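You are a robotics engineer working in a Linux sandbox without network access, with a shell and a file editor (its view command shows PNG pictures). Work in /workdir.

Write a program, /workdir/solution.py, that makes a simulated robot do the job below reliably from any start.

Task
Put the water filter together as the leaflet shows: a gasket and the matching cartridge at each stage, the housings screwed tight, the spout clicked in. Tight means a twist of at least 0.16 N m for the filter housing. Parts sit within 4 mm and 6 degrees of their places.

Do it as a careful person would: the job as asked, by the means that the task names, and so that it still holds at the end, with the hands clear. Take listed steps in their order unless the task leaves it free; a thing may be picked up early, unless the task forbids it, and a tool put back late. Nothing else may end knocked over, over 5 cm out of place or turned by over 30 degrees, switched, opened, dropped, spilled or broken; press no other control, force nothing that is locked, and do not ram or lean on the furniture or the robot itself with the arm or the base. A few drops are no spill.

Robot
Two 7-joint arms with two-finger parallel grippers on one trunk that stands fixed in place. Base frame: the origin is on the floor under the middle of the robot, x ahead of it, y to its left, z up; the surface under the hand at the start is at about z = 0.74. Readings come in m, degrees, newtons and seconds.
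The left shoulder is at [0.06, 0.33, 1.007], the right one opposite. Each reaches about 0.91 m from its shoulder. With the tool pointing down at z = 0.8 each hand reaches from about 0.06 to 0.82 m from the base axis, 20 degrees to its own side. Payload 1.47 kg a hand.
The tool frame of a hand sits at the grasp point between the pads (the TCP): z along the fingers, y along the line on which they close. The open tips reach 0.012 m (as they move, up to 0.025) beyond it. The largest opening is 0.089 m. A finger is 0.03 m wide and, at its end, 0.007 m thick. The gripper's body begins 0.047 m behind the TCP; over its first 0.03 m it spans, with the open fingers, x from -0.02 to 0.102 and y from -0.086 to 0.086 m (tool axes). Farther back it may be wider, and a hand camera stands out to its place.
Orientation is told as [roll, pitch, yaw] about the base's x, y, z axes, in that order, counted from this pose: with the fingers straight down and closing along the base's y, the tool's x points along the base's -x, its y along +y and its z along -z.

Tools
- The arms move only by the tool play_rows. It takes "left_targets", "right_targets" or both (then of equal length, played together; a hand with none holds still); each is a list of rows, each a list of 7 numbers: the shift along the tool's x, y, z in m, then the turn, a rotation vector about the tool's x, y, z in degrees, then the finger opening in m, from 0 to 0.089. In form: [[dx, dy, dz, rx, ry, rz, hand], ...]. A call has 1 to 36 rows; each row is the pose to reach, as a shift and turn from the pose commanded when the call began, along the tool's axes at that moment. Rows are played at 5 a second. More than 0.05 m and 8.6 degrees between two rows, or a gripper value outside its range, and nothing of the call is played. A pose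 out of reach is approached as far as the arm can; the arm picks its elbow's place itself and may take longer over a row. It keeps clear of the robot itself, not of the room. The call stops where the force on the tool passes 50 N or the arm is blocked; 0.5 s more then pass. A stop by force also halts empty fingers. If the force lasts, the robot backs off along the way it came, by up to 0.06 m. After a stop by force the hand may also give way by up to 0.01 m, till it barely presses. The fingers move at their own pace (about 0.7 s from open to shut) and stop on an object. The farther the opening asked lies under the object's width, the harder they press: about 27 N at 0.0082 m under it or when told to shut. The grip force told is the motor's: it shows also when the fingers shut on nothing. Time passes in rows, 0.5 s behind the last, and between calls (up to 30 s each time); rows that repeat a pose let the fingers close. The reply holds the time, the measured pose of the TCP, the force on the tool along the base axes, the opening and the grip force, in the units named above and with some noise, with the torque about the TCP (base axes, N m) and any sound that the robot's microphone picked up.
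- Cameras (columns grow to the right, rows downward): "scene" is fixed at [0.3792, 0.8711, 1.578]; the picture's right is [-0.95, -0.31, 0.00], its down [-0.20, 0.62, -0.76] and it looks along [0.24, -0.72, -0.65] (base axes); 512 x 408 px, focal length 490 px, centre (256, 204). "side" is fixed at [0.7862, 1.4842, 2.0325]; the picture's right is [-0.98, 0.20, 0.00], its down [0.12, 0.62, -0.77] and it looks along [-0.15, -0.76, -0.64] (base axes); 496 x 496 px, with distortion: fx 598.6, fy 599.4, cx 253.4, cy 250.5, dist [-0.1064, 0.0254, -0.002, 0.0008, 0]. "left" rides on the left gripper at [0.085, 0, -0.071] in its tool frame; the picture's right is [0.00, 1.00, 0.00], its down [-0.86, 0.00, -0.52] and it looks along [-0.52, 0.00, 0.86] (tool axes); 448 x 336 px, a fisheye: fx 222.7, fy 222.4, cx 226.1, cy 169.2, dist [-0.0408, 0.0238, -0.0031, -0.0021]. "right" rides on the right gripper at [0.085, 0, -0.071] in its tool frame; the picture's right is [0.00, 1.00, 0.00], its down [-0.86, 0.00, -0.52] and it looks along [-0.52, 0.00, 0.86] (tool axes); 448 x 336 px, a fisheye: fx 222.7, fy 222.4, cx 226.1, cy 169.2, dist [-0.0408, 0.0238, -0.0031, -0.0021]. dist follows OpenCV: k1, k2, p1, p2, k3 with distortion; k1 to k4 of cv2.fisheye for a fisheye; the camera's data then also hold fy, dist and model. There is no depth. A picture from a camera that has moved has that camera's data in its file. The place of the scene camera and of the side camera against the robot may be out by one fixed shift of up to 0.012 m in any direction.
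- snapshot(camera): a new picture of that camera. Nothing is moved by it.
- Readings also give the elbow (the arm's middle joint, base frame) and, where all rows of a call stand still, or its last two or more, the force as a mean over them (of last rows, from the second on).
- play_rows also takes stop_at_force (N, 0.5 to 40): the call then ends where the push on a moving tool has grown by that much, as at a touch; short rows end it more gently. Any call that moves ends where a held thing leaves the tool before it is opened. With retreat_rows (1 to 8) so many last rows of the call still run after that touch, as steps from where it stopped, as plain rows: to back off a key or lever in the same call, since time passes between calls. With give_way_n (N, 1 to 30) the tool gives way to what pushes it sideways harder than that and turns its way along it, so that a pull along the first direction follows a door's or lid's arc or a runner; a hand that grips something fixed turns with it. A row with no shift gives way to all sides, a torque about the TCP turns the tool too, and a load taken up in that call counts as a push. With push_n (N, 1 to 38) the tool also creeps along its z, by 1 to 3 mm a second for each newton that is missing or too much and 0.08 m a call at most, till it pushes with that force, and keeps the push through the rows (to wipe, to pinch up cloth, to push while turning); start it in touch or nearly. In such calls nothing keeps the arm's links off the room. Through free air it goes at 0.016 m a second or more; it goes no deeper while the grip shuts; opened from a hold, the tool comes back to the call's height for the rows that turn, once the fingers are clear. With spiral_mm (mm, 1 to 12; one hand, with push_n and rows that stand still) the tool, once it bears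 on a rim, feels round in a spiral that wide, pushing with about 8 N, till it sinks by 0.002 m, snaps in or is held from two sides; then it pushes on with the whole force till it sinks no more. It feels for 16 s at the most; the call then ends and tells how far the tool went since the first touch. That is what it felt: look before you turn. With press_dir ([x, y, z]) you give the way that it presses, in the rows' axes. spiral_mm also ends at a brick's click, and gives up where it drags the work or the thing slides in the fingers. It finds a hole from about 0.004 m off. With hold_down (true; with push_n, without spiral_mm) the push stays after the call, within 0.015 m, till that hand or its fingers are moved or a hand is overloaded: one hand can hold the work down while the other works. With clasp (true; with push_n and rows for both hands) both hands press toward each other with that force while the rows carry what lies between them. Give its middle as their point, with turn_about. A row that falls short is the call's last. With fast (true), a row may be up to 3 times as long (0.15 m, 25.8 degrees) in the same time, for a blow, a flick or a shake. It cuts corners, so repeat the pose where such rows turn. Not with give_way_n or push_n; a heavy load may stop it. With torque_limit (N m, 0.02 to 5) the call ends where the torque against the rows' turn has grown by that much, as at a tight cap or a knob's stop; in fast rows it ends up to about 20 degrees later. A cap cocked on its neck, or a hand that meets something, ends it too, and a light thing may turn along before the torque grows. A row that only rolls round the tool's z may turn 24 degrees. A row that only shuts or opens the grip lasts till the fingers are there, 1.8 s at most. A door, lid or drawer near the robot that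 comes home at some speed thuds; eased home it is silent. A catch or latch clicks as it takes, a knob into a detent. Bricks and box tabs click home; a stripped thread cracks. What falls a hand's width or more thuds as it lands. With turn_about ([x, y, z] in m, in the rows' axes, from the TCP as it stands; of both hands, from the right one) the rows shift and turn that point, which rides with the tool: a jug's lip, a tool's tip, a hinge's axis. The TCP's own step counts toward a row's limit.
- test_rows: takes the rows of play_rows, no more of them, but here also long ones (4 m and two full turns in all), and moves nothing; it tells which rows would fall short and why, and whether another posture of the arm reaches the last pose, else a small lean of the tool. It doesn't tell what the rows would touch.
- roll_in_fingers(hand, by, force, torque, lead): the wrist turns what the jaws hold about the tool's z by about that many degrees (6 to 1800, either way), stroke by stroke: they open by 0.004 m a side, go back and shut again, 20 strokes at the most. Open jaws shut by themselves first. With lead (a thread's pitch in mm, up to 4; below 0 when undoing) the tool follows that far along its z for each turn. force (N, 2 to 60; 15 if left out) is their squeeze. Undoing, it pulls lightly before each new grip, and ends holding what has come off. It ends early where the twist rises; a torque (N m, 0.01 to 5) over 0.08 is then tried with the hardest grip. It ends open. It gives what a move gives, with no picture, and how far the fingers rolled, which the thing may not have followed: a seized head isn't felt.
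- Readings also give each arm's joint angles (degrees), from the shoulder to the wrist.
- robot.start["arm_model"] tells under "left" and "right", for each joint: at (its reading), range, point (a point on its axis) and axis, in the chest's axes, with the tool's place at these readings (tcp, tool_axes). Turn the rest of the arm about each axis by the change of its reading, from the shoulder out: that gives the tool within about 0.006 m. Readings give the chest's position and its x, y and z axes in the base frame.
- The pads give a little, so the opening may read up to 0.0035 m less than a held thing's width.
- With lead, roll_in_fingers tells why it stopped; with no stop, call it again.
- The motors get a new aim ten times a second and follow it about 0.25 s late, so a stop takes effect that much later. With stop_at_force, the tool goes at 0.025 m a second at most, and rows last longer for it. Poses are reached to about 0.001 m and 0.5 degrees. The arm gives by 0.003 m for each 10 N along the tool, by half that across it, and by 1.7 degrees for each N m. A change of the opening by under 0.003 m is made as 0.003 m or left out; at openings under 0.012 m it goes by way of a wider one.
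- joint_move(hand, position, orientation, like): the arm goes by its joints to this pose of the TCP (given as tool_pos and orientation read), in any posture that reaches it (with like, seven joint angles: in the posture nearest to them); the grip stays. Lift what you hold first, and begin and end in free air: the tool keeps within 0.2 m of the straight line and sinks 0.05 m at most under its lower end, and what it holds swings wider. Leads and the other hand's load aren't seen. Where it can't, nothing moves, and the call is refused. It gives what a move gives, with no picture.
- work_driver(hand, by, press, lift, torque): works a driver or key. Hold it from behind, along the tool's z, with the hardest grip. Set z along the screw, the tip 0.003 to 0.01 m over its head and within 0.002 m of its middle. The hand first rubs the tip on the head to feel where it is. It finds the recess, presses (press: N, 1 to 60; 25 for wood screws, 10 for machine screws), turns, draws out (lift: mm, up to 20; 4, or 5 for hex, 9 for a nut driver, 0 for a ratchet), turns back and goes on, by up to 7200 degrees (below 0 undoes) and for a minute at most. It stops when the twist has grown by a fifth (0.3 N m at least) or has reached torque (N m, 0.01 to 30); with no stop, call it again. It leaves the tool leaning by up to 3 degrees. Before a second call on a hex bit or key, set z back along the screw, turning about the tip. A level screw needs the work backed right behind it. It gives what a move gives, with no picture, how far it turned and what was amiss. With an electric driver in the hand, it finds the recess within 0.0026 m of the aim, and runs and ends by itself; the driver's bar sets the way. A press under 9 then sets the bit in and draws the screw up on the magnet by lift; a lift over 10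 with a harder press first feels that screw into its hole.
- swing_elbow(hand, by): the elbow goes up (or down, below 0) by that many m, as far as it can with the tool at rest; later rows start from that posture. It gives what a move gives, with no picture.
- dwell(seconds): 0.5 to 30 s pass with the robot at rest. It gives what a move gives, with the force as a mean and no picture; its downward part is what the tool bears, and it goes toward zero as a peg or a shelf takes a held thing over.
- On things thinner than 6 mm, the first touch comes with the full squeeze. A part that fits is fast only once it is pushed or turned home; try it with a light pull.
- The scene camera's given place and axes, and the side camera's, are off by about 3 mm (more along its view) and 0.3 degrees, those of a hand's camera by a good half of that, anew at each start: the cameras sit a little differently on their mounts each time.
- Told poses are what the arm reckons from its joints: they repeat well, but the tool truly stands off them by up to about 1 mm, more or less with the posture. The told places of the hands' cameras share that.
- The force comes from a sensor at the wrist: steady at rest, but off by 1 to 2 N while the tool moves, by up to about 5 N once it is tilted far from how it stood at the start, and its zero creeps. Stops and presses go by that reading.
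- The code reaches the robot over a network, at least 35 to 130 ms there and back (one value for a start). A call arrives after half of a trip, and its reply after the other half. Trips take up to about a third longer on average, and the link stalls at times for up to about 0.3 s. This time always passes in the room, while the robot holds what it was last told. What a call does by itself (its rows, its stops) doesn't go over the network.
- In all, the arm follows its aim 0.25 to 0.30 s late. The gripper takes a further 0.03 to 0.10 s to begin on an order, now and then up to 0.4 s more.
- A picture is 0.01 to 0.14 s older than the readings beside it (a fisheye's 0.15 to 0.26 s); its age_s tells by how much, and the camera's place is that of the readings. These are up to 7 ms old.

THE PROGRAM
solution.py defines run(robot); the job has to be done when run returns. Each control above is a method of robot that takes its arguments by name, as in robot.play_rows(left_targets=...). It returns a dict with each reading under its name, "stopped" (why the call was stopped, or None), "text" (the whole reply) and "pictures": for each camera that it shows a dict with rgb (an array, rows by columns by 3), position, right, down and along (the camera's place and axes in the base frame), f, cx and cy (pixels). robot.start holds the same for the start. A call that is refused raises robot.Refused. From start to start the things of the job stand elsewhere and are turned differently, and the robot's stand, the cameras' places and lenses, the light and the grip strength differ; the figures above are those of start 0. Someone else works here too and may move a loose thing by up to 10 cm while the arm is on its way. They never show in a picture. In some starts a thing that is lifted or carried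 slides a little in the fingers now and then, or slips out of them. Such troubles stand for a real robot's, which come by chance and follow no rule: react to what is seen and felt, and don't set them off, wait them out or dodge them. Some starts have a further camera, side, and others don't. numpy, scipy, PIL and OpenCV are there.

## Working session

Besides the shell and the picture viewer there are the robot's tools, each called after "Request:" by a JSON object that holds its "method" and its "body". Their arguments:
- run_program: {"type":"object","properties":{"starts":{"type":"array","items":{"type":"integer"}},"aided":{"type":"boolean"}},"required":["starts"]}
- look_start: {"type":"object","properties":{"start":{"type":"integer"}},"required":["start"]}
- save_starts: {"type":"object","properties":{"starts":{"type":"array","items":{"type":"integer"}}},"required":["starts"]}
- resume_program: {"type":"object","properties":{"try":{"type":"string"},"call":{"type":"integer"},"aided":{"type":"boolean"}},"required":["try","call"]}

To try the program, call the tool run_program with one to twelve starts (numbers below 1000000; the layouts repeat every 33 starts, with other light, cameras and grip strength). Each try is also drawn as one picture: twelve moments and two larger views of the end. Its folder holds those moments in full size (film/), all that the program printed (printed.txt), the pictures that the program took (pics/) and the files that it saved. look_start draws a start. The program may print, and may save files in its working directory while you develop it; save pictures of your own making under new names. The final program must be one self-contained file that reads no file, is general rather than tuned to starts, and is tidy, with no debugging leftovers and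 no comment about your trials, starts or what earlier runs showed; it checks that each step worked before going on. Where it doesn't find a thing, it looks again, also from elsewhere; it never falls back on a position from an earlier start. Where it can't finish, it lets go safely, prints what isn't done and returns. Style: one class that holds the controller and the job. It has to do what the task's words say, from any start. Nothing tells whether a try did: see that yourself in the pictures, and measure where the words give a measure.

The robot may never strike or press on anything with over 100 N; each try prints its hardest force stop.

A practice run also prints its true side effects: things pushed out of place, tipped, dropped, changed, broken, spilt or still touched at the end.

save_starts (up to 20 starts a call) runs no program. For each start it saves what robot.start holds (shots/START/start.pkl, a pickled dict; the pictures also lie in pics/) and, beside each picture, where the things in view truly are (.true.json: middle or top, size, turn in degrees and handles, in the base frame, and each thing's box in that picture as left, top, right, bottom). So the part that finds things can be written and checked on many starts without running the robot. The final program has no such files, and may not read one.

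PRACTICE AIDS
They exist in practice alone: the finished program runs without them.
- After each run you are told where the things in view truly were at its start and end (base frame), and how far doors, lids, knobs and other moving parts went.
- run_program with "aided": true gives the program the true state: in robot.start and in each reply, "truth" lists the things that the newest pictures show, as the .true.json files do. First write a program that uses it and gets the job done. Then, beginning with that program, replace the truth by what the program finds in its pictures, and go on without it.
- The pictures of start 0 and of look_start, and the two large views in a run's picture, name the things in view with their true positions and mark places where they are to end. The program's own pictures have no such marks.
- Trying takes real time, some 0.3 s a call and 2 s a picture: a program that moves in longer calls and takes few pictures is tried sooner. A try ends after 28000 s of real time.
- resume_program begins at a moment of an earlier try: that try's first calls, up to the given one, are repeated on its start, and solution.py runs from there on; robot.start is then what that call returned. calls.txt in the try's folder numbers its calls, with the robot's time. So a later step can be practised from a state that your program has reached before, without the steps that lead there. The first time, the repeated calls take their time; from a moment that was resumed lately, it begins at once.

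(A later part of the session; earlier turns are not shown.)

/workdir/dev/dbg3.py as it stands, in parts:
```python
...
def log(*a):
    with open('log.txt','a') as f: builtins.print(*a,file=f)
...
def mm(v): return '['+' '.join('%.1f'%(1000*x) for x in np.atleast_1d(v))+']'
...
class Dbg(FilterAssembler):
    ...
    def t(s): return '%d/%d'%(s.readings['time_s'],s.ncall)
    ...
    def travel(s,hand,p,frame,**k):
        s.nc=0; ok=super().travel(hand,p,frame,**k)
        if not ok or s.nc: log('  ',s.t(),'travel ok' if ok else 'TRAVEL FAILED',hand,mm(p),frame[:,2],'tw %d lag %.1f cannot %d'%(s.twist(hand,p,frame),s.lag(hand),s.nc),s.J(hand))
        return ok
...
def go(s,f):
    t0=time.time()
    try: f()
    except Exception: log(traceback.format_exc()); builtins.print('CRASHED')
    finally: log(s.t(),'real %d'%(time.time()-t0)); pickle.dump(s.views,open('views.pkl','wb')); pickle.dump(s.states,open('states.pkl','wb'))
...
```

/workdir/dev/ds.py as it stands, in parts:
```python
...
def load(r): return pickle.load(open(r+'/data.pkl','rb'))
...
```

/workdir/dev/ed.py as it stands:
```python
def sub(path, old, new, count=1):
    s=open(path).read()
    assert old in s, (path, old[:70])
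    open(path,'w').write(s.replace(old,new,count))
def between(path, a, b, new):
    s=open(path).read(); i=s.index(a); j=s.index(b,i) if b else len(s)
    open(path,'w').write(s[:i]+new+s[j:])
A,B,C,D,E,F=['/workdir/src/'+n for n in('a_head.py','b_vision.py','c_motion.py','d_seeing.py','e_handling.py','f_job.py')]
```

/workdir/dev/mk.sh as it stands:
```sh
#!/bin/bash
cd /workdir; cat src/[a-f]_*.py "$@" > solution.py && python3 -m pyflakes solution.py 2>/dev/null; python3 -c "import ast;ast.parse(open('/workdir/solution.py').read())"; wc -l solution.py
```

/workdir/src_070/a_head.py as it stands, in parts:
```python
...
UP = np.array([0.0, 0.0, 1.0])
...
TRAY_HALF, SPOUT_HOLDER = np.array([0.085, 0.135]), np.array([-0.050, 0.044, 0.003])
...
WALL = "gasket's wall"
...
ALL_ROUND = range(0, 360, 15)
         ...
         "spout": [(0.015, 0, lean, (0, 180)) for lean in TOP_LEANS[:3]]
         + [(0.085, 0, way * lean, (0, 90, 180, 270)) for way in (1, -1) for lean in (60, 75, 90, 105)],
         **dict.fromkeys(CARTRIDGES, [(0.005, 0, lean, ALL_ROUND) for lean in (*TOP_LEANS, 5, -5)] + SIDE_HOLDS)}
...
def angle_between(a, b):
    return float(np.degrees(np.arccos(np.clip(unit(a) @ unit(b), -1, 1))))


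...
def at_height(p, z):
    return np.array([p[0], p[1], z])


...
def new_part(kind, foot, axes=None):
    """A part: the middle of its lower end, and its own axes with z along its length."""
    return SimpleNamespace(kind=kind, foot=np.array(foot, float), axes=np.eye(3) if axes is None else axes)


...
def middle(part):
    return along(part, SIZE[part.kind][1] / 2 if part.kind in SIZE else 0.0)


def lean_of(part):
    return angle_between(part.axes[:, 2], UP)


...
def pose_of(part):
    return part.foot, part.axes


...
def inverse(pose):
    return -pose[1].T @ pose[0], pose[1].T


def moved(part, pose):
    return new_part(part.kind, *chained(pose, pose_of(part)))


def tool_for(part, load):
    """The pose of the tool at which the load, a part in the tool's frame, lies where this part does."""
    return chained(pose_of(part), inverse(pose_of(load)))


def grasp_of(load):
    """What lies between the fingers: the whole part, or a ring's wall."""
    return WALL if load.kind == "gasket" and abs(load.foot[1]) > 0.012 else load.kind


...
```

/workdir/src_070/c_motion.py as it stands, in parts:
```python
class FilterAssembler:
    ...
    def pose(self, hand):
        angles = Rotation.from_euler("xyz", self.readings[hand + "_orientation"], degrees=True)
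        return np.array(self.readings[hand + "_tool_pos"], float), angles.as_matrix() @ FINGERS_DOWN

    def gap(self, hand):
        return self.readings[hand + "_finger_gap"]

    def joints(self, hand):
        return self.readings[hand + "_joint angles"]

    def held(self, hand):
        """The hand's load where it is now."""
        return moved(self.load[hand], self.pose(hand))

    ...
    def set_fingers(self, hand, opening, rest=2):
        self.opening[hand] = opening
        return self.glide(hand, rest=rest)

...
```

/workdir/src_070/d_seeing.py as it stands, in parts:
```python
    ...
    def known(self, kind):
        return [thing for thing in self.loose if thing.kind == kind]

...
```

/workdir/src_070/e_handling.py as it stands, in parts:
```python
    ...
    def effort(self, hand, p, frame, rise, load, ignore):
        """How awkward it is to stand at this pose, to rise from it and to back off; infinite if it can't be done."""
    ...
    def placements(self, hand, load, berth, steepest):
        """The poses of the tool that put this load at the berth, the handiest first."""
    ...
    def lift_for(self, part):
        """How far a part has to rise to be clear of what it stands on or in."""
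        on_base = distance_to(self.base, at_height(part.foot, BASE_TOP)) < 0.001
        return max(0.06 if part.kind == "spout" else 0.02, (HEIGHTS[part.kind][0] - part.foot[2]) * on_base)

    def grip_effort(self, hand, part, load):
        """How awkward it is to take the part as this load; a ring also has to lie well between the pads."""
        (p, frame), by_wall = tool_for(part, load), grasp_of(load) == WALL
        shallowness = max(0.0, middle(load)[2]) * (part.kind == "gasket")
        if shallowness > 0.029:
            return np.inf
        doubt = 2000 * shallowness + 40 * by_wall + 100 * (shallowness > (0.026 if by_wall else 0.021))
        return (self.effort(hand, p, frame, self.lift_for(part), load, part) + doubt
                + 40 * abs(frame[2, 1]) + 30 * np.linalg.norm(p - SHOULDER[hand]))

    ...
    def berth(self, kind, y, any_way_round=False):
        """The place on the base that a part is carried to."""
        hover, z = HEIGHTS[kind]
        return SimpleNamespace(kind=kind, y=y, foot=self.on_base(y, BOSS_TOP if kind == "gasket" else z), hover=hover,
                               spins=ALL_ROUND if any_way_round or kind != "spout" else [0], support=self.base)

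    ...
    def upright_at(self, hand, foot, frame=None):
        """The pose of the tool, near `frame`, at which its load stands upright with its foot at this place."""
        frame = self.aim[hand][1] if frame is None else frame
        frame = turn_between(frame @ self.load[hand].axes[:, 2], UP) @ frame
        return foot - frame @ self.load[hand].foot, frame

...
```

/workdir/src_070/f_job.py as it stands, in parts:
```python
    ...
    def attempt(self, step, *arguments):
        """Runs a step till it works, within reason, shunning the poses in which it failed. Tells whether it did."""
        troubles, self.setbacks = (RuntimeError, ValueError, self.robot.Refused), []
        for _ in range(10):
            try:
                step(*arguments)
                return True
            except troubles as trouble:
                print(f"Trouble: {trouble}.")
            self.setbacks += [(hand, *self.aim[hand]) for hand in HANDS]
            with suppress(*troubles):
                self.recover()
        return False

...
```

```bash
cd /workdir/dev; python3 - <<'E'
from ed import *
sub(A,'''         + [(0.085, 0, way * lean, (0, 90, 180, 270)) for way in (1, -1) for lean in (60, 75, 90, 105)],''',
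'''         + [(drop, 0, way * lean, ALL_ROUND) for drop in (0.045, 0.065, 0.085, 0.105, 0.12)
            for way in (1, -1) for lean in (60, 75, 90, 105)],''')
sub(E,'''        """How awkward it is to take the part as this load; a ring also has to lie well between the pads."""
        (p, frame), by_wall = tool_for(part, load), grasp_of(load) == WALL
        shallowness = max(0.0, middle(load)[2]) * (part.kind == "gasket")
        if shallowness > 0.029:
            return np.inf
        doubt = 2000 * shallowness + 40 * by_wall + 100 * (shallowness > (0.026 if by_wall else 0.021))
        return (self.effort(hand, p, frame, self.lift_for(part), load, part) + doubt
''','''        """How awkward it is to take the part as this load.

        A ring also has to lie well between the pads, and a lying spout is best balanced near its middle.
        """
        (p, frame), by_wall = tool_for(part, load), grasp_of(load) == WALL
        shallowness = max(0.0, middle(load)[2]) * (part.kind == "gasket")
        if shallowness > 0.029:
            return np.inf
        doubt = 2000 * shallowness + 40 * by_wall + 100 * (shallowness > (0.026 if by_wall else 0.021))
        overhang = abs(middle(load)[0]) * (part.kind == "spout" and lean_of(part) > 45)
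        return (self.effort(hand, p, frame, self.lift_for(part), load, part) + doubt + 200 * overhang
''')
E
python3 -W ignore q41.py spout 150; python3 -W ignore q40.py | grep -vE "left|right"; cd ../runs; for d in 06[1-9]*; do echo == $d; cut -c1-230 $d/printed.txt | head -8; done
```

```text
4 mid [ 0.731 -0.09   0.749] axis [ 0.431  0.902 -0.035]
9 mid [ 0.743 -0.17   0.749] axis [ 0.984  0.172 -0.035]
52 mid [ 0.68  -0.081  0.784] axis [ 0.52   0.808 -0.276]
105 mid [ 0.678 -0.056  0.781] axis [-0.042  0.999 -0.035]
124 mid [ 0.732 -0.19   0.749] axis [ 0.999 -0.012 -0.035]
127 mid [ 0.681 -0.112  0.78 ] axis [ 0.475  0.877 -0.07 ]
142 mid [ 0.607 -0.366  0.749] axis [-0.244 -0.969 -0.035]
spout Counter({'stand': 132, 'none': 11, 'FAIL': 7})
[ 0.655 -0.27   0.763] [[ 0.72   0.053 -0.692]
 [ 0.694 -0.096  0.714]
 [-0.029 -0.994 -0.106]] (np.float64(0.993006993006993), np.float64(0.4473714587864428), np.float64(0.8143623091293103))
0
23
36
[ 0.654 -0.271  0.763] [[ 0.727  0.039 -0.686]
 [ 0.685 -0.111  0.72 ]
 [-0.048 -0.993 -0.107]] (np.float64(0.993006993006993), np.float64(0.48867682873225604), np.float64(0.7824638892575854))
0
24
36
== 061_start363
== 062_start363
[ 0.5 -0.4  1. ] 0.0848101222605404 False [0.0, 0.1, 0.1] [0.051, -0.3092, 1.304]
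[ 0.53  -0.474  0.9  ] 0.028171837177289702 True [0.2, 0.1, 0.1] [0.1469, -0.3722, 1.289]
[ 0.56  -0.474  0.9  ] 0.021767177155691236 True [0.0, -0.1, 0.2] [0.17, -0.3839, 1.2782]
== 063_start363
== 064_start363
== 065_start363
True [0.1] [ 0.6 -0.5  1. ] J[-2, 14, 3, 99, -37, 71, 14]
True [0.] [ 0.6 -0.5  1. ] J[-7, 14, 0, 99, -38, 66, 8]
== 066_start363
True
p [687.9 -439.4 919.7] grip 88 at x 687 z 1014; bulge [601.5 93.4 1167.0] F [1.2, -0.4, -0.1] J[-12, 35, 3, 74, -2, 69, -98]
p [688.2 -443.6 920.0] grip 84 at x 688 z 1015; bulge [601.5 89.8 1167.3] F [1.0, -0.3, -0.1] J[-12, 36, 3, 74, -2, 69, -98]
p [688.1 -447.6 919.7] grip 80 at x 687 z 1014; bulge [600.6 86.3 1166.9] F [1.1, -0.2, 0.2] J[-13, 36, 3, 74, -2, 69, -99]
p [688.0 -451.8 920.0] grip 76 at x 687 z 1015; bulge [600.1 82.7 1167.2] F [1.2, -0.3, 0.0] J[-13, 36, 3, 73, -2, 69, -99]
p [688.2 -455.4 920.0] grip 72 at x 688 z 1015; bulge [600.0 79.6 1167.2] F [1.2, -0.2, -0.1] J[-13, 36, 3, 73, -2, 70, -99]
p [688.4 -459.6 920.1] grip 68 at x 688 z 1015; bulge [600.3 75.9 1167.4] F [1.1, -0.3, -0.1] J[-14, 36, 3, 73, -2, 70, -100]
p [688.4 -463.4 920.1] grip 64 at x 688 z 1015; bulge [599.6 72.6 1167.3] F [1.0, -0.3, 0.0] J[-14, 36, 3, 72, -2, 70, -100]
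== 067_start363
== 068_start363
[1.1, -0.4, 0.0]
CRASHED
== 069_start363
True
p [687.8 -476.3 984.8] grip 51 at x 687 z 1079; bulge [597.5 61.1 1231.7] F [1.1, -0.2, 0.0] J[-14, 36, 1, 62, -1, 80, -102]
p [687.7 -476.3 900.3] grip 51 at x 687 z 995; bulge [597.4 61.1 1147.2] F [1.1, -0.5, 0.1] J[-14, 38, 2, 74, -1, 67, -102]
p [619.8 -475.7 899.2] grip 52 at x 619 z 994; bulge [528.3 64.4 1146.2] F [1.2, -0.4, 0.0] J[-14, 24, 0, 96, 0, 59, -104]
p [620.1 -475.7 850.1] grip 52 at x 619 z 945; bulge [528.6 64.4 1097.1] F [0.8, -0.3, -0.1] J[-14, 27, 0, 99, 0, 52, -104]
p [519.8 -457.0 896.0] grip 71 at x 519 z 991; bulge [427.5 84.1 1142.9] F [1.1, -0.5, -0.1] J[-15, 6, 0, 122, 0, 51, -105]
```

```bash
cd /workdir; cat dev/fk.py | head -30; cat > dev/x70.py <<'E'

class X(Dbg):
    n=0; trace=[]
    def command(s,name,**k):
        r=super().command(name,**k)
        if name!='snapshot': s.trace.append((s.t(),s.tag,name,list(s.joints('right')),s.pose('right'),s.gap('right'),s.table_middle,s.readings['right_elbow'],s.readings['right_wrist_force'],getattr(s,'lastposes',None))); s.lastposes=None
        return r
    def rows(s,hand,poses):
        s.lastposes=poses if hand=='right' else None
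        return super().rows(hand,poses)
    def hover(s,hand,berth,*a):
        if not s.n: s.rng=np.random.default_rng(int(s.robot.start['pictures']['left']['rgb'].sum()))
        if berth.kind=='spout' and s.n<2 and not a and angle_between(s.load[hand].axes[:,2],-UP)<32:
            rng=s.rng; s.n+=1
            holder=[moved(new_part('spout',SPOUT_HOLDER),pose_of(t)).foot for t in s.known('tray') if t.foot[1]<s.table_middle][0]
            p=at_height(holder+(berth.foot-holder)*rng.uniform(0.15,0.95),0.815)
            for _,frame in s.placements(hand,s.load[hand],berth,32)[:4]:
                if s.travel(hand,*s.upright_at(hand,p,frame)): break
            else: log('   CANNOT'); return super().hover(hand,berth,*a)
            at=s.held(hand).foot; s.last_seen=at; s.load[hand]=None; s.set_fingers(hand,0.03); s.command('dwell',seconds=3.0)
            log('   DROP',mm(at))
            raise RuntimeError('dropped')
        return super().hover(hand,berth,*a)
    def close_on(s,hand,kind,p,frame):
        s.pending=(p,frame); super().close_on(hand,kind,p,frame)
    def lift(s,hand):
        l=s.load[hand]
        if l.kind=='spout': log('   HOLD at',mm(inverse(pose_of(l))[0]),'closing',inverse(pose_of(l))[1][:,1],'fingers',inverse(pose_of(l))[1][:,2])
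        super().lift(hand)
    def steps(s): S=super().steps(); return S[:1]+S[7:13:2]+S[-1:]
def print(*a): log('!!',*a); builtins.print(*a) if 'Trouble' not in a[0] else 0
def run(robot):
    s=X(robot); go(s,s.assemble); pickle.dump((s.trace,robot.start['arm_model']),open('trace.pkl','wb'))
E
dev/mk.sh dev/dbg3.py dev/x70.py
```

```text
import pickle,numpy as np
from scipy.spatial.transform import Rotation as R
np.set_printoptions(precision=3,suppress=True)
s=pickle.load(open('/workdir/shots/32/start.pkl','rb'))
def fk(h,J):
    m=s['arm_model'][h]; P=np.array(m['point'])+[0,0,1.007]; A=np.array(m['axis']); t=np.array(m['tcp'])+[0,0,1.007]; T=np.array(m['tool_axes']).T
    for i in range(7):
        r=R.from_rotvec(A[i]*(J[i]-m['at'][i]),degrees=True).as_matrix(); c=P[i].copy()
        P[i+1:]=(P[i+1:]-c)@r.T+c; A[i+1:]=A[i+1:]@r.T; t=r@(t-c)+c; T=r@T
    return P,A,t,T
if __name__=='__main__':
    P,A,t,T=fk('right',[-13.2, 27.5, -16.9, 87.2, 39.5, 70.6, 76.2]); print(P,A,t,T,sep='\n')
    import sys; sys.path.insert(0,'/workdir'); import solution as S
    f=T[:,2]; _,inw=S.FilterAssembler.wrist('right',t,f); print(inw,t-0.247*f+0.076*inw,np.cross(inw,f))
1777 solution.py
```

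Request:
{"method": "run_program", "body": {"starts": [381,386,389,393,400,391,392,385,388,384]}}

```text
start 381: the program ran to its end; ended at 1164 s after 770 calls; force stops 0; side effects: none; picture: runs/072_start381/film.png
truly, at the start (base frame, m): rubber gasket middle [0.653, 0.351, 0.755], turned -89.0 degrees; sediment cartridge middle [0.749, 0.289, 0.791], turned 94.0 degrees; rubber gasket middle [0.654, 0.263, 0.755], turned -89.0 degrees; carbon cartridge middle [0.725, 0.192, 0.791], turned 52.0 degrees; rubber gasket middle [0.656, 0.175, 0.755], turned -89.0 degrees; mineral cartridge middle [0.737, 0.352, 0.791], turned -89.0 degrees; filter housing middle [0.747, -0.324, 0.804], turned -87.0 degrees; filter housing middle [0.753, -0.412, 0.804], turned -87.0 degrees; filter housing middle [0.713, -0.513, 0.773], turned -1.0 degrees; gooseneck spout middle [0.64, -0.375, 0.837], turned -86.0 degrees
truly, at the end (base frame, m): rubber gasket middle [0.653, 0.351, 0.755], turned -89.0 degrees; sediment cartridge middle [0.749, 0.289, 0.791], turned 94.0 degrees; rubber gasket middle [0.654, 0.263, 0.755], turned -89.0 degrees; carbon cartridge middle [0.725, 0.192, 0.791], turned 52.0 degrees; rubber gasket middle [0.656, 0.175, 0.755], turned -89.0 degrees; mineral cartridge middle [0.737, 0.352, 0.791], turned -89.0 degrees; filter housing middle [0.645, 0.056, 0.844], turned -119.0 degrees; filter housing middle [0.645, -0.032, 0.844], turned 32.0 degrees; filter housing middle [0.645, -0.12, 0.844], turned 107.0 degrees; gooseneck spout middle [0.617, -0.196, 0.867], turned -90.0 degrees
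truly, parts that move: tall freezer door turns from 0 (shut) to 112 (open) degrees: 0 at the start, 0 to 0 on the way, 0 at the end
The water filter is put together.

start 386: the program ran to its end; ended at 618 s after 408 calls; force stops 0; side effects: none; picture: runs/072_start386/film.png
truly, at the start (base frame, m): rubber gasket middle [0.664, 0.398, 0.755], turned -89.0 degrees; sediment cartridge middle [0.755, 0.334, 0.791], turned 104.0 degrees; rubber gasket middle [0.665, 0.31, 0.755], turned -89.0 degrees; carbon cartridge middle [0.766, 0.22, 0.791], turned -71.0 degrees; rubber gasket middle [0.667, 0.222, 0.755], turned -89.0 degrees; mineral cartridge middle [0.748, 0.399, 0.791], turned -89.0 degrees; filter housing middle [0.738, -0.286, 0.804], turned -86.0 degrees; filter housing middle [0.745, -0.374, 0.804], turned -86.0 degrees; filter housing middle [0.673, -0.424, 0.773], turned 95.0 degrees; gooseneck spout middle [0.632, -0.338, 0.837], turned -86.0 degrees
truly, at the end (base frame, m): rubber gasket middle [0.664, 0.398, 0.755], turned -89.0 degrees; sediment cartridge middle [0.755, 0.334, 0.791], turned 104.0 degrees; rubber gasket middle [0.665, 0.31, 0.755], turned -89.0 degrees; carbon cartridge middle [0.766, 0.22, 0.791], turned -71.0 degrees; rubber gasket middle [0.667, 0.222, 0.755], turned -89.0 degrees; mineral cartridge middle [0.748, 0.399, 0.791], turned -89.0 degrees; filter housing middle [0.645, 0.105, 0.844], turned -96.0 degrees; filter housing middle [0.645, 0.017, 0.844], turned -17.0 degrees; filter housing middle [0.645, -0.071, 0.844], turned -149.0 degrees; gooseneck spout middle [0.617, -0.147, 0.867], turned -89.0 degrees
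The water filter is put together.

start 389: the program ran to its end; ended at 710 s after 447 calls; force stops 0; side effects: none; picture: runs/072_start389/film.png
truly, at the start (base frame, m): rubber gasket middle [0.667, 0.404, 0.755], turned -87.0 degrees; sediment cartridge middle [0.767, 0.366, 0.791], turned 146.0 degrees; rubber gasket middle [0.672, 0.316, 0.755], turned -87.0 degrees; carbon cartridge middle [0.761, 0.233, 0.791], turned -87.0 degrees; rubber gasket middle [0.677, 0.228, 0.755], turned -87.0 degrees; mineral cartridge middle [0.747, 0.43, 0.791], turned 56.0 degrees; filter housing middle [0.754, -0.299, 0.804], turned -90.0 degrees; filter housing middle [0.754, -0.387, 0.804], turned -90.0 degrees; filter housing middle [0.716, -0.464, 0.773], turned 178.0 degrees; gooseneck spout middle [0.644, -0.343, 0.837], turned -90.0 degrees; tall freezer door middle [0.599, -0.899, 0.744], turned to 0.0 degrees (shut 0.0, open 112.0)
truly, at the end (base frame, m): rubber gasket middle [0.667, 0.404, 0.755], turned -87.0 degrees; sediment cartridge middle [0.767, 0.366, 0.791], turned 146.0 degrees; rubber gasket middle [0.672, 0.316, 0.755], turned -87.0 degrees; carbon cartridge middle [0.761, 0.233, 0.791], turned -87.0 degrees; rubber gasket middle [0.677, 0.228, 0.755], turned -87.0 degrees; mineral cartridge middle [0.747, 0.43, 0.791], turned 56.0 degrees; filter housing middle [0.645, 0.106, 0.844], turned -94.0 degrees; filter housing middle [0.645, 0.018, 0.844], turned -30.0 degrees; filter housing middle [0.645, -0.07, 0.844], turned -149.0 degrees; gooseneck spout middle [0.617, -0.146, 0.867], turned -89.0 degrees
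truly, parts that move: tall freezer door turns from 0 (shut) to 112 (open) degrees: 0 at the start, 0 to 0 on the way, 0 at the end
The water filter is put together.

start 393: the program ran to its end; ended at 687 s after 451 calls; force stops 0; side effects: none; picture: runs/072_start393/film.png
truly, at the start (base frame, m): rubber gasket middle [0.667, 0.439, 0.755], turned -92.0 degrees; sediment cartridge middle [0.749, 0.349, 0.791], turned -92.0 degrees; rubber gasket middle [0.665, 0.351, 0.755], turned -92.0 degrees; carbon cartridge middle [0.746, 0.261, 0.791], turned -92.0 degrees; rubber gasket middle [0.662, 0.263, 0.755], turned -92.0 degrees; mineral cartridge middle [0.772, 0.457, 0.791], turned 129.0 degrees; filter housing middle [0.717, -0.29, 0.773], turned -60.0 degrees; filter housing middle [0.744, -0.378, 0.804], turned -80.0 degrees; filter housing middle [0.711, -0.47, 0.773], turned -13.0 degrees; gooseneck spout middle [0.628, -0.354, 0.837], turned -80.0 degrees; filter base middle [0.645, -0.012, 0.772], turned -90.0 degrees
truly, at the end (base frame, m): rubber gasket middle [0.667, 0.439, 0.755], turned -92.0 degrees; sediment cartridge middle [0.749, 0.349, 0.791], turned -92.0 degrees; rubber gasket middle [0.665, 0.351, 0.755], turned -92.0 degrees; carbon cartridge middle [0.746, 0.261, 0.791], turned -92.0 degrees; rubber gasket middle [0.662, 0.263, 0.755], turned -92.0 degrees; mineral cartridge middle [0.772, 0.457, 0.791], turned 129.0 degrees; filter housing middle [0.645, 0.018, 0.844], turned 111.0 degrees; filter housing middle [0.645, 0.106, 0.844], turned -45.0 degrees; filter housing middle [0.645, -0.07, 0.844], turned -149.0 degrees; gooseneck spout middle [0.616, -0.147, 0.867], turned -89.0 degrees
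truly, parts that move: tall freezer door turns from 0 (shut) to 112 (open) degrees: 0 at the start, 0 to 0 on the way, 0 at the end
The water filter is put together.

start 400: the program ran to its end; ended at 615 s after 427 calls; force stops 0; side effects: none; picture: runs/072_start400/film.png
truly, at the start (base frame, m): rubber gasket middle [0.661, 0.524, 0.755], turned -90.0 degrees; sediment cartridge middle [0.744, 0.436, 0.791], turned -90.0 degrees; rubber gasket middle [0.66, 0.436, 0.755], turned -90.0 degrees; carbon cartridge middle [0.744, 0.348, 0.791], turned -90.0 degrees; rubber gasket middle [0.66, 0.348, 0.755], turned -90.0 degrees; mineral cartridge middle [0.731, 0.508, 0.791], turned -5.0 degrees; filter housing middle [0.753, -0.19, 0.804], turned -94.0 degrees; filter housing middle [0.747, -0.278, 0.804], turned -94.0 degrees; filter housing middle [0.711, -0.371, 0.773], turned 172.0 degrees; gooseneck spout middle [0.64, -0.225, 0.837], turned -94.0 degrees; parts tray middle [0.702, 0.436, 0.746], turned -90.0 degrees; filter base middle [0.645, 0.088, 0.772], turned -90.0 degrees
truly, at the end (base frame, m): rubber gasket middle [0.661, 0.524, 0.755], turned -90.0 degrees; sediment cartridge middle [0.744, 0.436, 0.791], turned -90.0 degrees; rubber gasket middle [0.66, 0.436, 0.755], turned -90.0 degrees; carbon cartridge middle [0.744, 0.348, 0.791], turned -90.0 degrees; rubber gasket middle [0.66, 0.348, 0.755], turned -90.0 degrees; mineral cartridge middle [0.731, 0.508, 0.791], turned -5.0 degrees; filter housing middle [0.643, 0.206, 0.844], turned -45.0 degrees; filter housing middle [0.644, 0.118, 0.844], turned -60.0 degrees; filter housing middle [0.645, 0.03, 0.844], turned -127.0 degrees; gooseneck spout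 middle [0.617, -0.046, 0.867], turned -88.0 degrees; parts tray middle [0.702, 0.436, 0.746], turned -90.0 degrees
truly, parts that move: tall freezer door turns from 0 (shut) to 112 (open) degrees: 0 at the start, 0 to 0 on the way, 0 at the end
The water filter is put together.

start 391: the program ran to its end; ended at 851 s after 556 calls; force stops 0; side effects: none; picture: runs/072_start391/film.png
truly, at the start (base frame, m): rubber gasket middle [0.67, 0.42, 0.755], turned -93.0 degrees; sediment cartridge middle [0.73, 0.345, 0.791], turned -156.0 degrees; rubber gasket middle [0.665, 0.332, 0.755], turned -93.0 degrees; carbon cartridge middle [0.726, 0.264, 0.791], turned 142.0 degrees; rubber gasket middle [0.661, 0.244, 0.755], turned -93.0 degrees; mineral cartridge middle [0.754, 0.415, 0.791], turned -93.0 degrees; filter housing middle [0.722, -0.262, 0.773], turned -176.0 degrees; filter housing middle [0.748, -0.355, 0.804], turned -80.0 degrees; filter housing middle [0.74, -0.447, 0.773], turned 174.0 degrees; gooseneck spout middle [0.632, -0.331, 0.837], turned -80.0 degrees
truly, at the end (base frame, m): rubber gasket middle [0.67, 0.42, 0.755], turned -93.0 degrees; sediment cartridge middle [0.73, 0.345, 0.791], turned -156.0 degrees; rubber gasket middle [0.665, 0.332, 0.755], turned -93.0 degrees; carbon cartridge middle [0.726, 0.264, 0.791], turned 142.0 degrees; rubber gasket middle [0.661, 0.244, 0.755], turned -93.0 degrees; mineral cartridge middle [0.754, 0.415, 0.791], turned -93.0 degrees; filter housing middle [0.645, 0.017, 0.844], turned -149.0 degrees; filter housing middle [0.644, 0.105, 0.844], turned -46.0 degrees; filter housing middle [0.645, -0.071, 0.844], turned -149.0 degrees; gooseneck spout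 middle [0.617, -0.147, 0.867], turned -89.0 degrees
The water filter is put together.

start 392: the program ran to its end; ended at 765 s after 503 calls; force stops 0; side effects: none; picture: runs/072_start392/film.png
truly, at the start (base frame, m): rubber gasket middle [0.678, 0.402, 0.755], turned -94.0 degrees; sediment cartridge middle [0.755, 0.309, 0.791], turned -94.0 degrees; rubber gasket middle [0.671, 0.315, 0.755], turned -94.0 degrees; carbon cartridge middle [0.768, 0.242, 0.791], turned 26.0 degrees; rubber gasket middle [0.665, 0.227, 0.755], turned -94.0 degrees; mineral cartridge middle [0.751, 0.363, 0.791], turned -161.0 degrees; filter housing middle [0.736, -0.275, 0.804], turned -87.0 degrees; filter housing middle [0.74, -0.363, 0.804], turned -87.0 degrees; filter housing middle [0.725, -0.441, 0.773], turned 15.0 degrees; gooseneck spout middle [0.628, -0.325, 0.837], turned -87.0 degrees
truly, at the end (base frame, m): rubber gasket middle [0.678, 0.402, 0.755], turned -94.0 degrees; sediment cartridge middle [0.755, 0.309, 0.791], turned -94.0 degrees; rubber gasket middle [0.671, 0.315, 0.755], turned -94.0 degrees; carbon cartridge middle [0.768, 0.242, 0.791], turned 26.0 degrees; rubber gasket middle [0.665, 0.227, 0.755], turned -94.0 degrees; mineral cartridge middle [0.751, 0.363, 0.791], turned -161.0 degrees; filter housing middle [0.643, 0.104, 0.844], turned -90.0 degrees; filter housing middle [0.643, 0.016, 0.844], turned -47.0 degrees; filter housing middle [0.644, -0.072, 0.844], turned 125.0 degrees; gooseneck spout middle [0.616, -0.148, 0.867], turned -89.0 degrees
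The water filter is put together.

start 385: the program ran to its end; ended at 637 s after 421 calls; force stops 0; side effects: none; picture: runs/072_start385/film.png
truly, at the start (base frame, m): rubber gasket middle [0.663, 0.404, 0.755], turned -90.0 degrees; sediment cartridge middle [0.768, 0.352, 0.791], turned 8.0 degrees; rubber gasket middle [0.663, 0.316, 0.755], turned -90.0 degrees; carbon cartridge middle [0.726, 0.297, 0.791], turned -9.0 degrees; rubber gasket middle [0.663, 0.228, 0.755], turned -90.0 degrees; mineral cartridge middle [0.747, 0.404, 0.791], turned -90.0 degrees; filter housing middle [0.765, -0.276, 0.804], turned -107.0 degrees; filter housing middle [0.685, -0.356, 0.773], turned 18.0 degrees; filter housing middle [0.647, -0.43, 0.804], turned -79.0 degrees; gooseneck spout middle [0.647, -0.285, 0.837], turned -107.0 degrees
truly, at the end (base frame, m): rubber gasket middle [0.663, 0.404, 0.755], turned -90.0 degrees; sediment cartridge middle [0.768, 0.352, 0.791], turned 8.0 degrees; rubber gasket middle [0.663, 0.316, 0.755], turned -90.0 degrees; carbon cartridge middle [0.726, 0.297, 0.791], turned -9.0 degrees; rubber gasket middle [0.663, 0.228, 0.755], turned -90.0 degrees; mineral cartridge middle [0.747, 0.404, 0.791], turned -90.0 degrees; filter housing middle [0.645, 0.106, 0.844], turned -105.0 degrees; filter housing middle [0.645, -0.07, 0.844], turned 134.0 degrees; filter housing middle [0.645, 0.018, 0.844], turned -32.0 degrees; gooseneck spout middle [0.617, -0.146, 0.867], turned -89.0 degrees
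The water filter is put together.

start 388: the program ran to its end; ended at 1121 s after 600 calls; force stops 0; side effects: none; picture: runs/072_start388/film.png
truly, at the start (base frame, m): rubber gasket middle [0.659, 0.426, 0.755], turned -86.0 degrees; sediment cartridge middle [0.759, 0.32, 0.791], turned 58.0 degrees; rubber gasket middle [0.665, 0.338, 0.755], turned -86.0 degrees; carbon cartridge middle [0.755, 0.256, 0.791], turned -86.0 degrees; rubber gasket middle [0.671, 0.251, 0.755], turned -86.0 degrees; mineral cartridge middle [0.756, 0.456, 0.791], turned -38.0 degrees; filter housing middle [0.715, -0.248, 0.773], turned 1.0 degrees; filter housing middle [0.743, -0.355, 0.804], turned -95.0 degrees; filter housing middle [0.662, -0.451, 0.804], turned 102.0 degrees; gooseneck spout middle [0.637, -0.301, 0.837], turned -95.0 degrees
truly, at the end (base frame, m): rubber gasket middle [0.659, 0.426, 0.755], turned -86.0 degrees; sediment cartridge middle [0.759, 0.32, 0.791], turned 58.0 degrees; rubber gasket middle [0.665, 0.338, 0.755], turned -86.0 degrees; carbon cartridge middle [0.755, 0.256, 0.791], turned -86.0 degrees; rubber gasket middle [0.671, 0.251, 0.755], turned -86.0 degrees; mineral cartridge middle [0.756, 0.456, 0.791], turned -38.0 degrees; filter housing middle [0.644, -0.071, 0.844], turned -163.0 degrees; filter housing middle [0.644, 0.105, 0.844], turned -60.0 degrees; filter housing middle [0.644, 0.017, 0.844], turned 155.0 degrees; gooseneck spout middle [0.599, -0.139, 0.762], turned 23.0 degrees
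Not done: click the spout in.

start 384: the program ran to its end; ended at 1503 s after 857 calls; force stops 0; side effects: none; picture: runs/072_start384/film.png
truly, at the start (base frame, m): rubber gasket middle [0.662, 0.392, 0.755], turned -91.0 degrees; sediment cartridge middle [0.745, 0.303, 0.791], turned -91.0 degrees; rubber gasket middle [0.661, 0.304, 0.755], turned -91.0 degrees; carbon cartridge middle [0.755, 0.241, 0.791], turned -97.0 degrees; rubber gasket middle [0.66, 0.216, 0.755], turned -91.0 degrees; mineral cartridge middle [0.731, 0.382, 0.791], turned 126.0 degrees; filter housing middle [0.727, -0.258, 0.773], turned -143.0 degrees; filter housing middle [0.735, -0.341, 0.804], turned -90.0 degrees; filter housing middle [0.735, -0.429, 0.804], turned -90.0 degrees; gooseneck spout middle [0.625, -0.297, 0.837], turned -90.0 degrees
truly, at the end (base frame, m): rubber gasket middle [0.662, 0.392, 0.755], turned -91.0 degrees; sediment cartridge middle [0.745, 0.303, 0.791], turned -91.0 degrees; rubber gasket middle [0.661, 0.304, 0.755], turned -91.0 degrees; carbon cartridge middle [0.755, 0.241, 0.791], turned -97.0 degrees; rubber gasket middle [0.66, 0.216, 0.755], turned -91.0 degrees; mineral cartridge middle [0.731, 0.382, 0.791], turned 126.0 degrees; filter housing middle [0.645, -0.07, 0.844], turned -150.0 degrees; filter housing middle [0.645, 0.106, 0.844], turned -90.0 degrees; filter housing middle [0.645, 0.018, 0.844], turned -45.0 degrees; gooseneck spout middle [0.633, -0.103, 0.863], turned -172.0 degrees
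Not done: click the spout in.
```

```bash
cd /workdir/runs; for n in 381 386 389 393 400 391 392 385 388 384; do echo == $n; sed -n '/fit_spout/,$p' 072_start$n/log.txt | grep -E "DROP|HOLD|!!|SET DOWN" | sed -e 's/  */ /g' -e 's/Trouble: //' | cut -c1-110 | grep -v "HOLD at \[-12" | tr '\n' '|' | cut -c1-1500; echo; done
```

```text
== 381
 DROP [650.3 -245.9 815.0]|!! dropped.| HOLD at [0.0 21.3 107.7] closing [ 1. -0. 0.] fingers [-0. -1. -0.3]| 438/274 SET DOWN| DROP [654.8 -266.7 815.1]|!! dropped.| HOLD at [0.0 15.0 110.6] closing [ 1. -0. 0.] fingers [-0. -0.9 -0.5]| 573/357 SET DOWN|!! the spout doesn't go into its socket.| HOLD at [-0.1 19.8 102.9] closing [ 1. -0. -0.] fingers [-0. -0.8 -0.5]| 815/528 SET DOWN|!! the spout is not where it was.| HOLD at [0.0 3.1 101.2] closing [-1. 0. 0.] fingers [-0. -1. 0.3]| 949/642 SET DOWN|!! the spout is not where it was.| HOLD at [-0.0 0.0 82.0] closing [ 1. -0. 0.] fingers [-0. -1. -0.3]| 1042/689 SET DOWN|!! The water filter is put together.|

== 386
 DROP [651.5 -206.9 815.5]|!! dropped.| HOLD at [0.0 21.3 87.7] closing [ 1. -0. 0.] fingers [-0. -1. -0.3]| 386/247 SET DOWN| DROP [649.3 -178.4 815.5]|!! dropped.| HOLD at [-0.0 -19.9 107.3] closing [-1. 0. 0.] fingers [ 0. 1. -0.3]| 513/332 SET DOWN|!! The water filter is put together.|

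== 389
 DROP [667.7 -300.2 814.8]|!! dropped.| HOLD at [0.0 17.4 112.0] closing [ 1. -0. 0.] fingers [-0. -0.9 -0.5]| 432/268 SET DOWN| DROP [647.1 -156.8 814.9]|!! dropped.| HOLD at [-0.0 -20.8 107.6] closing [-1. 0. 0.] fingers [ 0. 1. -0.3]| 598/372 SET DOWN|!! The water filter is put together.|

== 393
 DROP [648.1 -192.0 815.1]|!! dropped.| HOLD at [0.0 21.3 72.7] closing [ 1. -0. 0.] fingers [-0. -1. -0.3]| 443/283 SET DOWN| DROP [651.0 -245.3 815.5]|!! dropped.| HOLD at [0.0 21.3 87.7] closing [ 1. -0. 0.] fingers [-0. -1. -0.3]| 578/374 SET DOWN|!! The water filter is put together.|

== 400
!! the spout slipped out of the fingers.| HOLD at [-0.0 -22.0 67.0] closing [ 1. -0. 0.] fingers [ 0. 1. -0.]| 396/270 SET DOWN| DROP [653.2 -111.7 814.9]|!! dropped.| HOLD at [0.0 22.0 102.0] closing [ 1. -0. 0.] fingers [-0. -1. -0.]| 506/350 SET DOWN|!! The water filter is put together.|

== 391
 DROP [656.5 -258.9 814.9]|!! dropped.| HOLD at [-0.0 -19.0 113.0] closing [ 1. -0. 0.] fingers [ 0. 0.9 -0.5]| 410/268 SET DOWN| DROP [649.8 -214.3 814.3]|!! dropped.| HOLD at [0.0 21.3 87.7] closing [ 1. -0. 0.] fingers [-0. -1. -0.3]| 537/352 SET DOWN|!! the spout is not where it was.| HOLD at [2.8 -10.4 102.0] closing [-1. -0.3 0. ] fingers [-0.3 1. -0. ]| 710/466 SET DOWN|!! the spout is not where it was.|!! the spout is not seen to sit in its place.|!! The water filter is put together.|

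== 392
 DROP [651.8 -255.1 815.5]|!! dropped.| HOLD at [0.0 17.1 111.9] closing [ 1. -0. 0.] fingers [-0. -0.9 -0.5]| 373/239 SET DOWN|!! the spout is not where it was.| HOLD at [2.8 -10.5 102.0] closing [ 1. 0.3 -0. ] fingers [-0.3 1. -0. ]| 523/339 SET DOWN| DROP [648.0 -210.9 815.7]|!! dropped.| HOLD at [-0.0 -21.3 87.7] closing [ 1. -0. 0.] fingers [ 0. 1. -0.3]| 655/426 SET DOWN|!! The water filter is put together.|

== 385
 DROP [648.9 -171.6 814.4]|!! dropped.| HOLD at [0.0 19.1 93.0] closing [ 1. -0. 0.] fingers [-0. -0.9 -0.5]| 380/248 SET DOWN| DROP [647.6 -170.3 815.2]|!! dropped.| HOLD at [-0.0 -17.5 112.1] closing [-1. 0. 0.] fingers [ 0. 0.9 -0.5]| 522/342 SET DOWN|!! The water filter is put together.|

== 388
 DROP [648.8 -177.8 815.3]|!! dropped.|!! there is no way to take the spout.|!! the spout is not where it was.|!! there is no way to take the spout.|!! there is no way to take the spout.|!! there is no way to take the spout.|!! there is no way to take the spout.|!! there is no way to take the spout.|!! there is no way to take the spout.|!! there is no way to take the spout.|!! Not done: click the spout in.|

== 384
 DROP [652.9 -254.4 815.4]|!! dropped.| HOLD at [0.0 19.1 113.0] closing [ 1. -0. 0.] fingers [-0. -0.9 -0.5]| 436/280 SET DOWN| DROP [646.6 -157.2 815.3]|!! dropped.|!! the spout is not where it was.| HOLD at [-0.0 -17.5 112.1] closing [-1. 0. 0.] fingers [ 0. 0.9 -0.5]| 644/405 SET DOWN|!! the spout is not where it was.|!! the spout is not where it was.|!! the spout is not where it was.|!! there is no way to take the spout.|!! the spout is not where it was.|!! no spout is to be found.|!! the spout is not where it was.|!! Not done: click the spout in.|
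```

```bash
cd /workdir/runs; sed -n '/fit_spout/,$p' 072_start384/log.txt | sed -e 's/  */ /g' | grep -vE "lower to|base OK|tray OK|scan|(gasket|carbon|mineral|sediment) OK" | cut -c1-170 | head -120
```

```text
355/229 fit_spout() cpu 24
 v42 spout OK 1 ev 0.99 0.65 0.56 sc 0.94 [650.6 -295.8 838.3] tilt 0.9
 v43 spout OK 1 ev 0.99 0.60 0.52 sc 0.86 [647.6 -297.0 838.4] tilt 0.2
 369/242 grip right spout lean 0 twist 177 gap 0.0087 28.1 miss [0.5 -0.3 -0.1] Fz 0.5
 HOLD at [-12.0 0.0 172.0] closing [-0. -1. 0.] fingers [ 0. 0. -1.]
 DROP [652.9 -254.4 815.4]
!! Trouble: dropped.
 v46 spout NO 2 ev 0.94 0.26 -0.06 sc 0.23 [643.0 -144.2 865.6] tilt 0.6
 v49 spout NO 3 ev 0.99 0.27 0.02 sc 0.28 [650.9 -295.0 837.7] tilt 3.7
 v49 spout OK 3 ev 0.99 0.31 0.73 sc 0.67 [594.3 -294.5 753.7] tilt 95.6
 v50 spout OK 1 ev 0.90 0.37 0.74 sc 0.75 [592.6 -295.0 753.7] tilt 95.6
 v51 spout OK 1 ev 0.81 0.32 0.72 sc 0.68 [591.9 -295.9 753.7] tilt 95.6
 434/279 grip right spout lean 35 twist 201 gap 0.0087 28.1 miss [-0.8 -0.6 0.3] Fz 0.0
 HOLD at [0.0 19.1 113.0] closing [ 1. -0. 0.] fingers [-0. -0.9 -0.5]
 436/280 SET DOWN
 fit_load v54 1 1 score 0.67 tilt 0.2
 fit_load v54 5 5 score 0.71 tilt 1.0
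 in hand change True [-2.4 0.6 -2.0] [-0.1 1. 0.2]
 484/311 SWING from right J[146, 13, -135, 147, -24, -21, -151] [574.5 -163.5 1040.7] [ 0.8 0.2 -0.5]
 487/312 STRAIGHTEN right J[59, 17, -42, 150, -4, -44, -165] J[-2, -33, -10, 134, -6, 78, -143]
 v55 spout OK 1 ev 0.94 0.61 0.47 sc 0.85 [643.5 -143.7 867.6] tilt 0.8
 v56 spout OK 1 ev 0.94 0.53 0.57 sc 0.81 [644.2 -144.3 867.6] tilt 0.7
 502/325 grip right spout lean 0 twist 266 gap 0.0087 27.8 miss [0.2 -0.4 0.3] Fz 0.5
 HOLD at [-12.0 0.0 172.0] closing [-0. -1. 0.] fingers [ 0. 0. -1.]
 DROP [646.6 -157.2 815.3]
!! Trouble: dropped.
 v59 spout NO 2 ev 0.94 0.21 -0.03 sc 0.20 [644.7 -143.3 866.3] tilt 1.1
 v63 spout NO 4 ev 0.99 0.28 0.22 sc 0.39 [551.4 -212.8 792.5] tilt 73.8
 v63 spout NO 4 ev 0.99 0.29 0.09 sc 0.34 [540.4 -210.0 797.1] tilt 80.3
 v63 spout NO 4 ev 0.84 0.41 0.08 sc 0.45 [624.7 -199.5 762.7] tilt 105.1
 v63 spout NO 4 ev 0.99 0.31 0.23 sc 0.42 [555.0 -204.2 796.9] tilt 80.8
 v63 spout NO 4 ev 0.83 0.42 0.12 sc 0.48 [623.9 -207.4 757.5] tilt 100.0
 v63 spout NO 4 ev 0.90 0.40 0.14 sc 0.48 [609.4 -206.2 764.4] tilt 101.2
 v63 spout NO 4 ev 0.92 0.43 0.14 sc 0.50 [613.4 -212.1 758.5] tilt 95.8
 v63 spout NO 4 ev 0.99 0.32 0.12 sc 0.38 [815.2 -210.9 761.4] tilt 78.7
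 v63 spout NO 4 ev 0.99 0.34 0.22 sc 0.45 [562.1 -193.9 800.8] tilt 90.2
 v63 spout NO 4 ev 0.99 0.26 0.32 sc 0.42 [586.1 -180.5 801.3] tilt 84.8
 v63 spout NO 4 ev 0.87 0.34 0.30 sc 0.49 [634.4 -214.9 755.9] tilt 97.3
 v63 spout NO 4 ev 0.72 0.36 0.20 sc 0.46 [604.1 -93.9 754.8] tilt 99.6
 565/359 SWING from right J[-102, 59, 127, 127, -48, 89, -141] [438.6 -353.7 1039.8] [ 0.1 -0. -1. ]
 569/360 STRAIGHTEN right J[-76, 53, 98, 108, -57, 79, -146] J[-2, -33, -10, 134, -5, 78, -144]
 v67 spout OK 4 ev 0.98 0.44 0.41 sc 0.65 [830.5 -206.8 761.2] tilt 108.8
 v67 spout OK 4 ev 0.99 0.29 0.42 sc 0.50 [593.6 -277.6 750.3] tilt 92.6
 v68 spout NO 1 ev 0.99 0.27 0.38 sc 0.46 [593.6 -278.3 750.3] tilt 92.6
!! Trouble: the spout is not where it was.
 v71 spout NO 2 ev 0.97 0.23 0.04 sc 0.25 [645.0 -143.1 871.4] tilt 3.0
 v74 spout NO 3 ev 0.99 0.29 0.00 sc 0.29 [650.5 -296.0 832.3] tilt 4.8
 v74 spout OK 3 ev 0.99 0.27 0.79 sc 0.66 [568.1 -257.7 757.2] tilt 96.8
 v75 spout OK 1 ev 0.90 0.27 0.82 sc 0.68 [567.4 -256.8 757.2] tilt 96.8
 v76 spout OK 1 ev 0.81 0.22 0.80 sc 0.62 [567.4 -257.3 757.2] tilt 96.8
 642/404 grip right spout lean 36 twist 218 gap 0.0087 27.9 miss [0.5 -0.3 -0.6] Fz -0.4
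 HOLD at [-0.0 -17.5 112.1] closing [-1. 0. 0.] fingers [ 0. 0.9 -0.5]
 644/405 SET DOWN
 fit_load v79 1 1 score 0.67 tilt 0.7
 fit_load v79 5 5 score 0.71 tilt 1.4
 in hand change True [-3.2 0.3 0.1] [-0.2 1.3 0.2]
 742/472 SWING from right J[142, 15, -131, 148, -25, -22, -148] [569.2 -159.6 1040.1] [ 0.9 0.2 -0.5]
 746/473 STRAIGHTEN right J[62, 20, -44, 151, -2, -46, -163] J[-2, -33, -10, 134, -5, 78, -143]
 v80 spout NO 1 ev 0.94 0.28 0.05 sc 0.31 [641.5 -141.2 866.6] tilt 0.3
!! Trouble: the spout is not where it was.
 v83 spout NO 2 ev 0.97 0.26 0.12 sc 0.32 [646.5 -144.5 872.5] tilt 1.1
 v87 spout NO 4 ev 0.89 0.26 0.21 sc 0.36 [598.7 -88.7 762.1] tilt 109.7
 v87 spout NO 4 ev 0.99 0.36 0.22 sc 0.47 [820.2 -216.2 760.9] tilt 81.2
 v87 spout NO 4 ev 0.39 0.35 0.30 sc 0.50 [678.8 141.1 793.4] tilt 72.8
 795/504 SWING from right J[-104, 57, 127, 128, -46, 88, -142] [438.6 -354.9 1039.8] [ 0.1 -0. -1. ]
 799/505 STRAIGHTEN right J[-77, 50, 97, 108, -54, 77, -147] J[-2, -33, -10, 134, -6, 78, -143]
 v91 spout OK 4 ev 0.99 0.43 0.40 sc 0.63 [831.1 -207.6 762.4] tilt 106.8
 v91 spout NO 4 ev 0.99 0.37 0.36 sc 0.55 [800.5 -177.6 797.6] tilt 76.1
 v91 spout NO 4 ev 0.90 0.37 0.29 sc 0.51 [796.8 -208.5 792.0] tilt 83.9
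 v91 spout OK 4 ev 0.92 0.44 0.43 sc 0.66 [805.4 -168.6 795.7] tilt 83.8
 v92 spout NO 1 ev 0.96 0.17 0.00 sc 0.17 [805.3 -169.5 795.7] tilt 83.8
!! Trouble: the spout is not where it was.
 v95 spout NO 2 ev 0.98 0.27 0.16 sc 0.35 [646.1 -142.2 874.7] tilt 1.3
 v98 spout NO 3 ev 0.90 0.33 0.38 sc 0.52 [594.4 -68.0 790.1] tilt 77.5
 v98 spout NO 3 ev 0.88 0.26 0.26 sc 0.39 [599.5 -117.7 760.7] tilt 104.7
 v98 spout OK 3 ev 0.90 0.34 0.39 sc 0.54 [593.4 -36.5 790.8] tilt 82.4
 v98 spout OK 3 ev 0.90 0.30 0.42 sc 0.51 [594.1 -17.1 790.7] tilt 80.7
 v98 spout NO 3 ev 0.92 0.34 0.38 sc 0.53 [594.9 60.2 792.8] tilt 75.6
 v98 spout OK 3 ev 0.90 0.32 0.45 sc 0.55 [593.7 -55.4 790.1] tilt 80.8
 v98 spout NO 3 ev 0.91 0.32 0.37 sc 0.50 [594.5 16.0 792.1] tilt 76.0
 v101 spout NO 3 ev 0.99 0.28 -0.01 sc 0.28 [650.6 -295.2 833.7] tilt 4.6
 v101 spout NO 3 ev 0.97 0.32 0.34 sc 0.48 [828.4 -222.3 763.0] tilt 103.9
 v101 spout NO 3 ev 0.99 0.29 0.10 sc 0.34 [569.6 -551.7 799.1] tilt 89.8
 v101 spout NO 3 ev 0.99 0.33 0.12 sc 0.38 [572.6 -561.6 793.5] tilt 79.6
 v101 spout NO 3 ev 0.99 0.26 0.12 sc 0.32 [572.6 -545.8 791.3] tilt 79.3
 v101 spout NO 3 ev 0.99 0.29 0.20 sc 0.39 [580.7 -548.9 797.6] tilt 91.1
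 v101 spout NO 3 ev 0.99 0.28 0.26 sc 0.41 [820.5 -158.0 793.3] tilt 75.5
 v101 spout NO 3 ev 0.99 0.27 0.22 sc 0.37 [811.9 -162.2 801.9] tilt 86.0
 v101 spout NO 3 ev 0.97 0.36 0.25 sc 0.48 [802.9 -210.5 796.8] tilt 83.5
 v101 spout NO 3 ev 0.99 0.27 -0.03 sc 0.26 [559.6 -552.1 800.1] tilt 93.0
 v101 spout NO 3 ev 0.99 0.29 -0.02 sc 0.28 [561.8 -560.3 795.2] tilt 80.3
 v101 spout NO 3 ev 0.99 0.30 0.17 sc 0.38 [575.8 -544.4 795.1] tilt 81.1
 v101 spout NO 3 ev 0.84 0.30 0.33 sc 0.46 [825.5 -269.5 750.0] tilt 98.7
 v104 spout NO 3 ev 0.90 0.35 0.14 sc 0.42 [701.6 170.8 751.8] tilt 93.6
 v104 spout NO 3 ev 0.78 0.35 0.16 sc 0.43 [705.6 171.9 748.1] tilt 86.9
 v104 spout NO 3 ev 0.93 0.31 0.09 sc 0.35 [687.1 171.4 752.9] tilt 94.5
 v108 spout NO 4 ev 0.91 0.27 0.22 sc 0.38 [598.0 -88.4 764.0] tilt 106.8
 v108 spout NO 4 ev 0.37 0.37 0.33 sc 0.54 [678.5 141.6 793.1] tilt 72.5
 v108 spout NO 4 ev 0.99 0.35 0.22 sc 0.46 [819.5 -213.6 761.5] tilt 81.8
 948/578 SWING from right J[-108, 52, 128, 128, -42, 84, -146] [438.5 -354.5 1040.2] [ 0.1 -0. -1. ]
 951/579 STRAIGHTEN right J[-78, 42, 93, 109, -47, 71, -151] J[-2, -33, -11, 134, -6, 78, -143]
 v112 spout OK 4 ev 0.98 0.40 0.39 sc 0.59 [830.0 -208.9 762.6] tilt 108.1
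 v112 spout NO 4 ev 0.99 0.36 0.37 sc 0.54 [802.1 -173.0 797.1] tilt 76.1
 v112 spout NO 4 ev 0.99 0.37 0.37 sc 0.55 [799.9 -169.7 800.0] tilt 81.9
 v112 spout NO 4 ev 0.90 0.35 0.28 sc 0.49 [797.6 -207.7 791.0] tilt 83.4
 v112 spout OK 4 ev 0.91 0.45 0.43 sc 0.67 [805.2 -170.4 794.5] tilt 83.8
 v113 spout NO 1 ev 0.94 0.16 -0.06 sc 0.13 [804.8 -170.3 794.5] tilt 83.8
!! Trouble: the spout is not where it was.
 v116 spout NO 2 ev 0.99 0.29 0.15 sc 0.36 [644.7 -143.1 876.9] tilt 0.4
 v120 spout NO 4 ev 0.38 0.38 0.32 sc 0.54 [679.0 141.2 792.9] tilt 72.9
 v120 spout NO 4 ev 0.99 0.35 0.26 sc 0.48 [821.1 -216.8 761.2] tilt 81.8
 1030/622 SWING from right J[-101, 60, 127, 127, -49, 90, -140] [438.6 -354.6 1039.9] [ 0.1 0. -1. ]
 1034/623 STRAIGHTEN right J[-76, 54, 99, 108, -57, 80, -145] J[-2, -33, -10, 134, -6, 78, -143]
 v124 spout OK 4 ev 0.97 0.38 0.39 sc 0.57 [827.7 -216.0 761.6] tilt 110.4
 v124 spout OK 4 ev 0.99 0.41 0.38 sc 0.60 [804.0 -170.7 795.3] tilt 77.5
!! Trouble: there is no way to take the spout.
 v127 spout NO 2 ev 0.97 0.28 0.15 sc 0.35 [646.8 -143.1 873.4] tilt 1.9
 v130 spout NO 3 ev 0.99 0.26 -0.00 sc 0.25 [650.8 -296.5 833.7] tilt 4.3
 v130 spout NO 3 ev 0.98 0.32 0.33 sc 0.49 [825.4 -225.7 766.2] tilt 102.8
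 v130 spout NO 3 ev 0.99 0.36 0.14 sc 0.43 [572.4 -565.0 793.4] tilt 75.5
```

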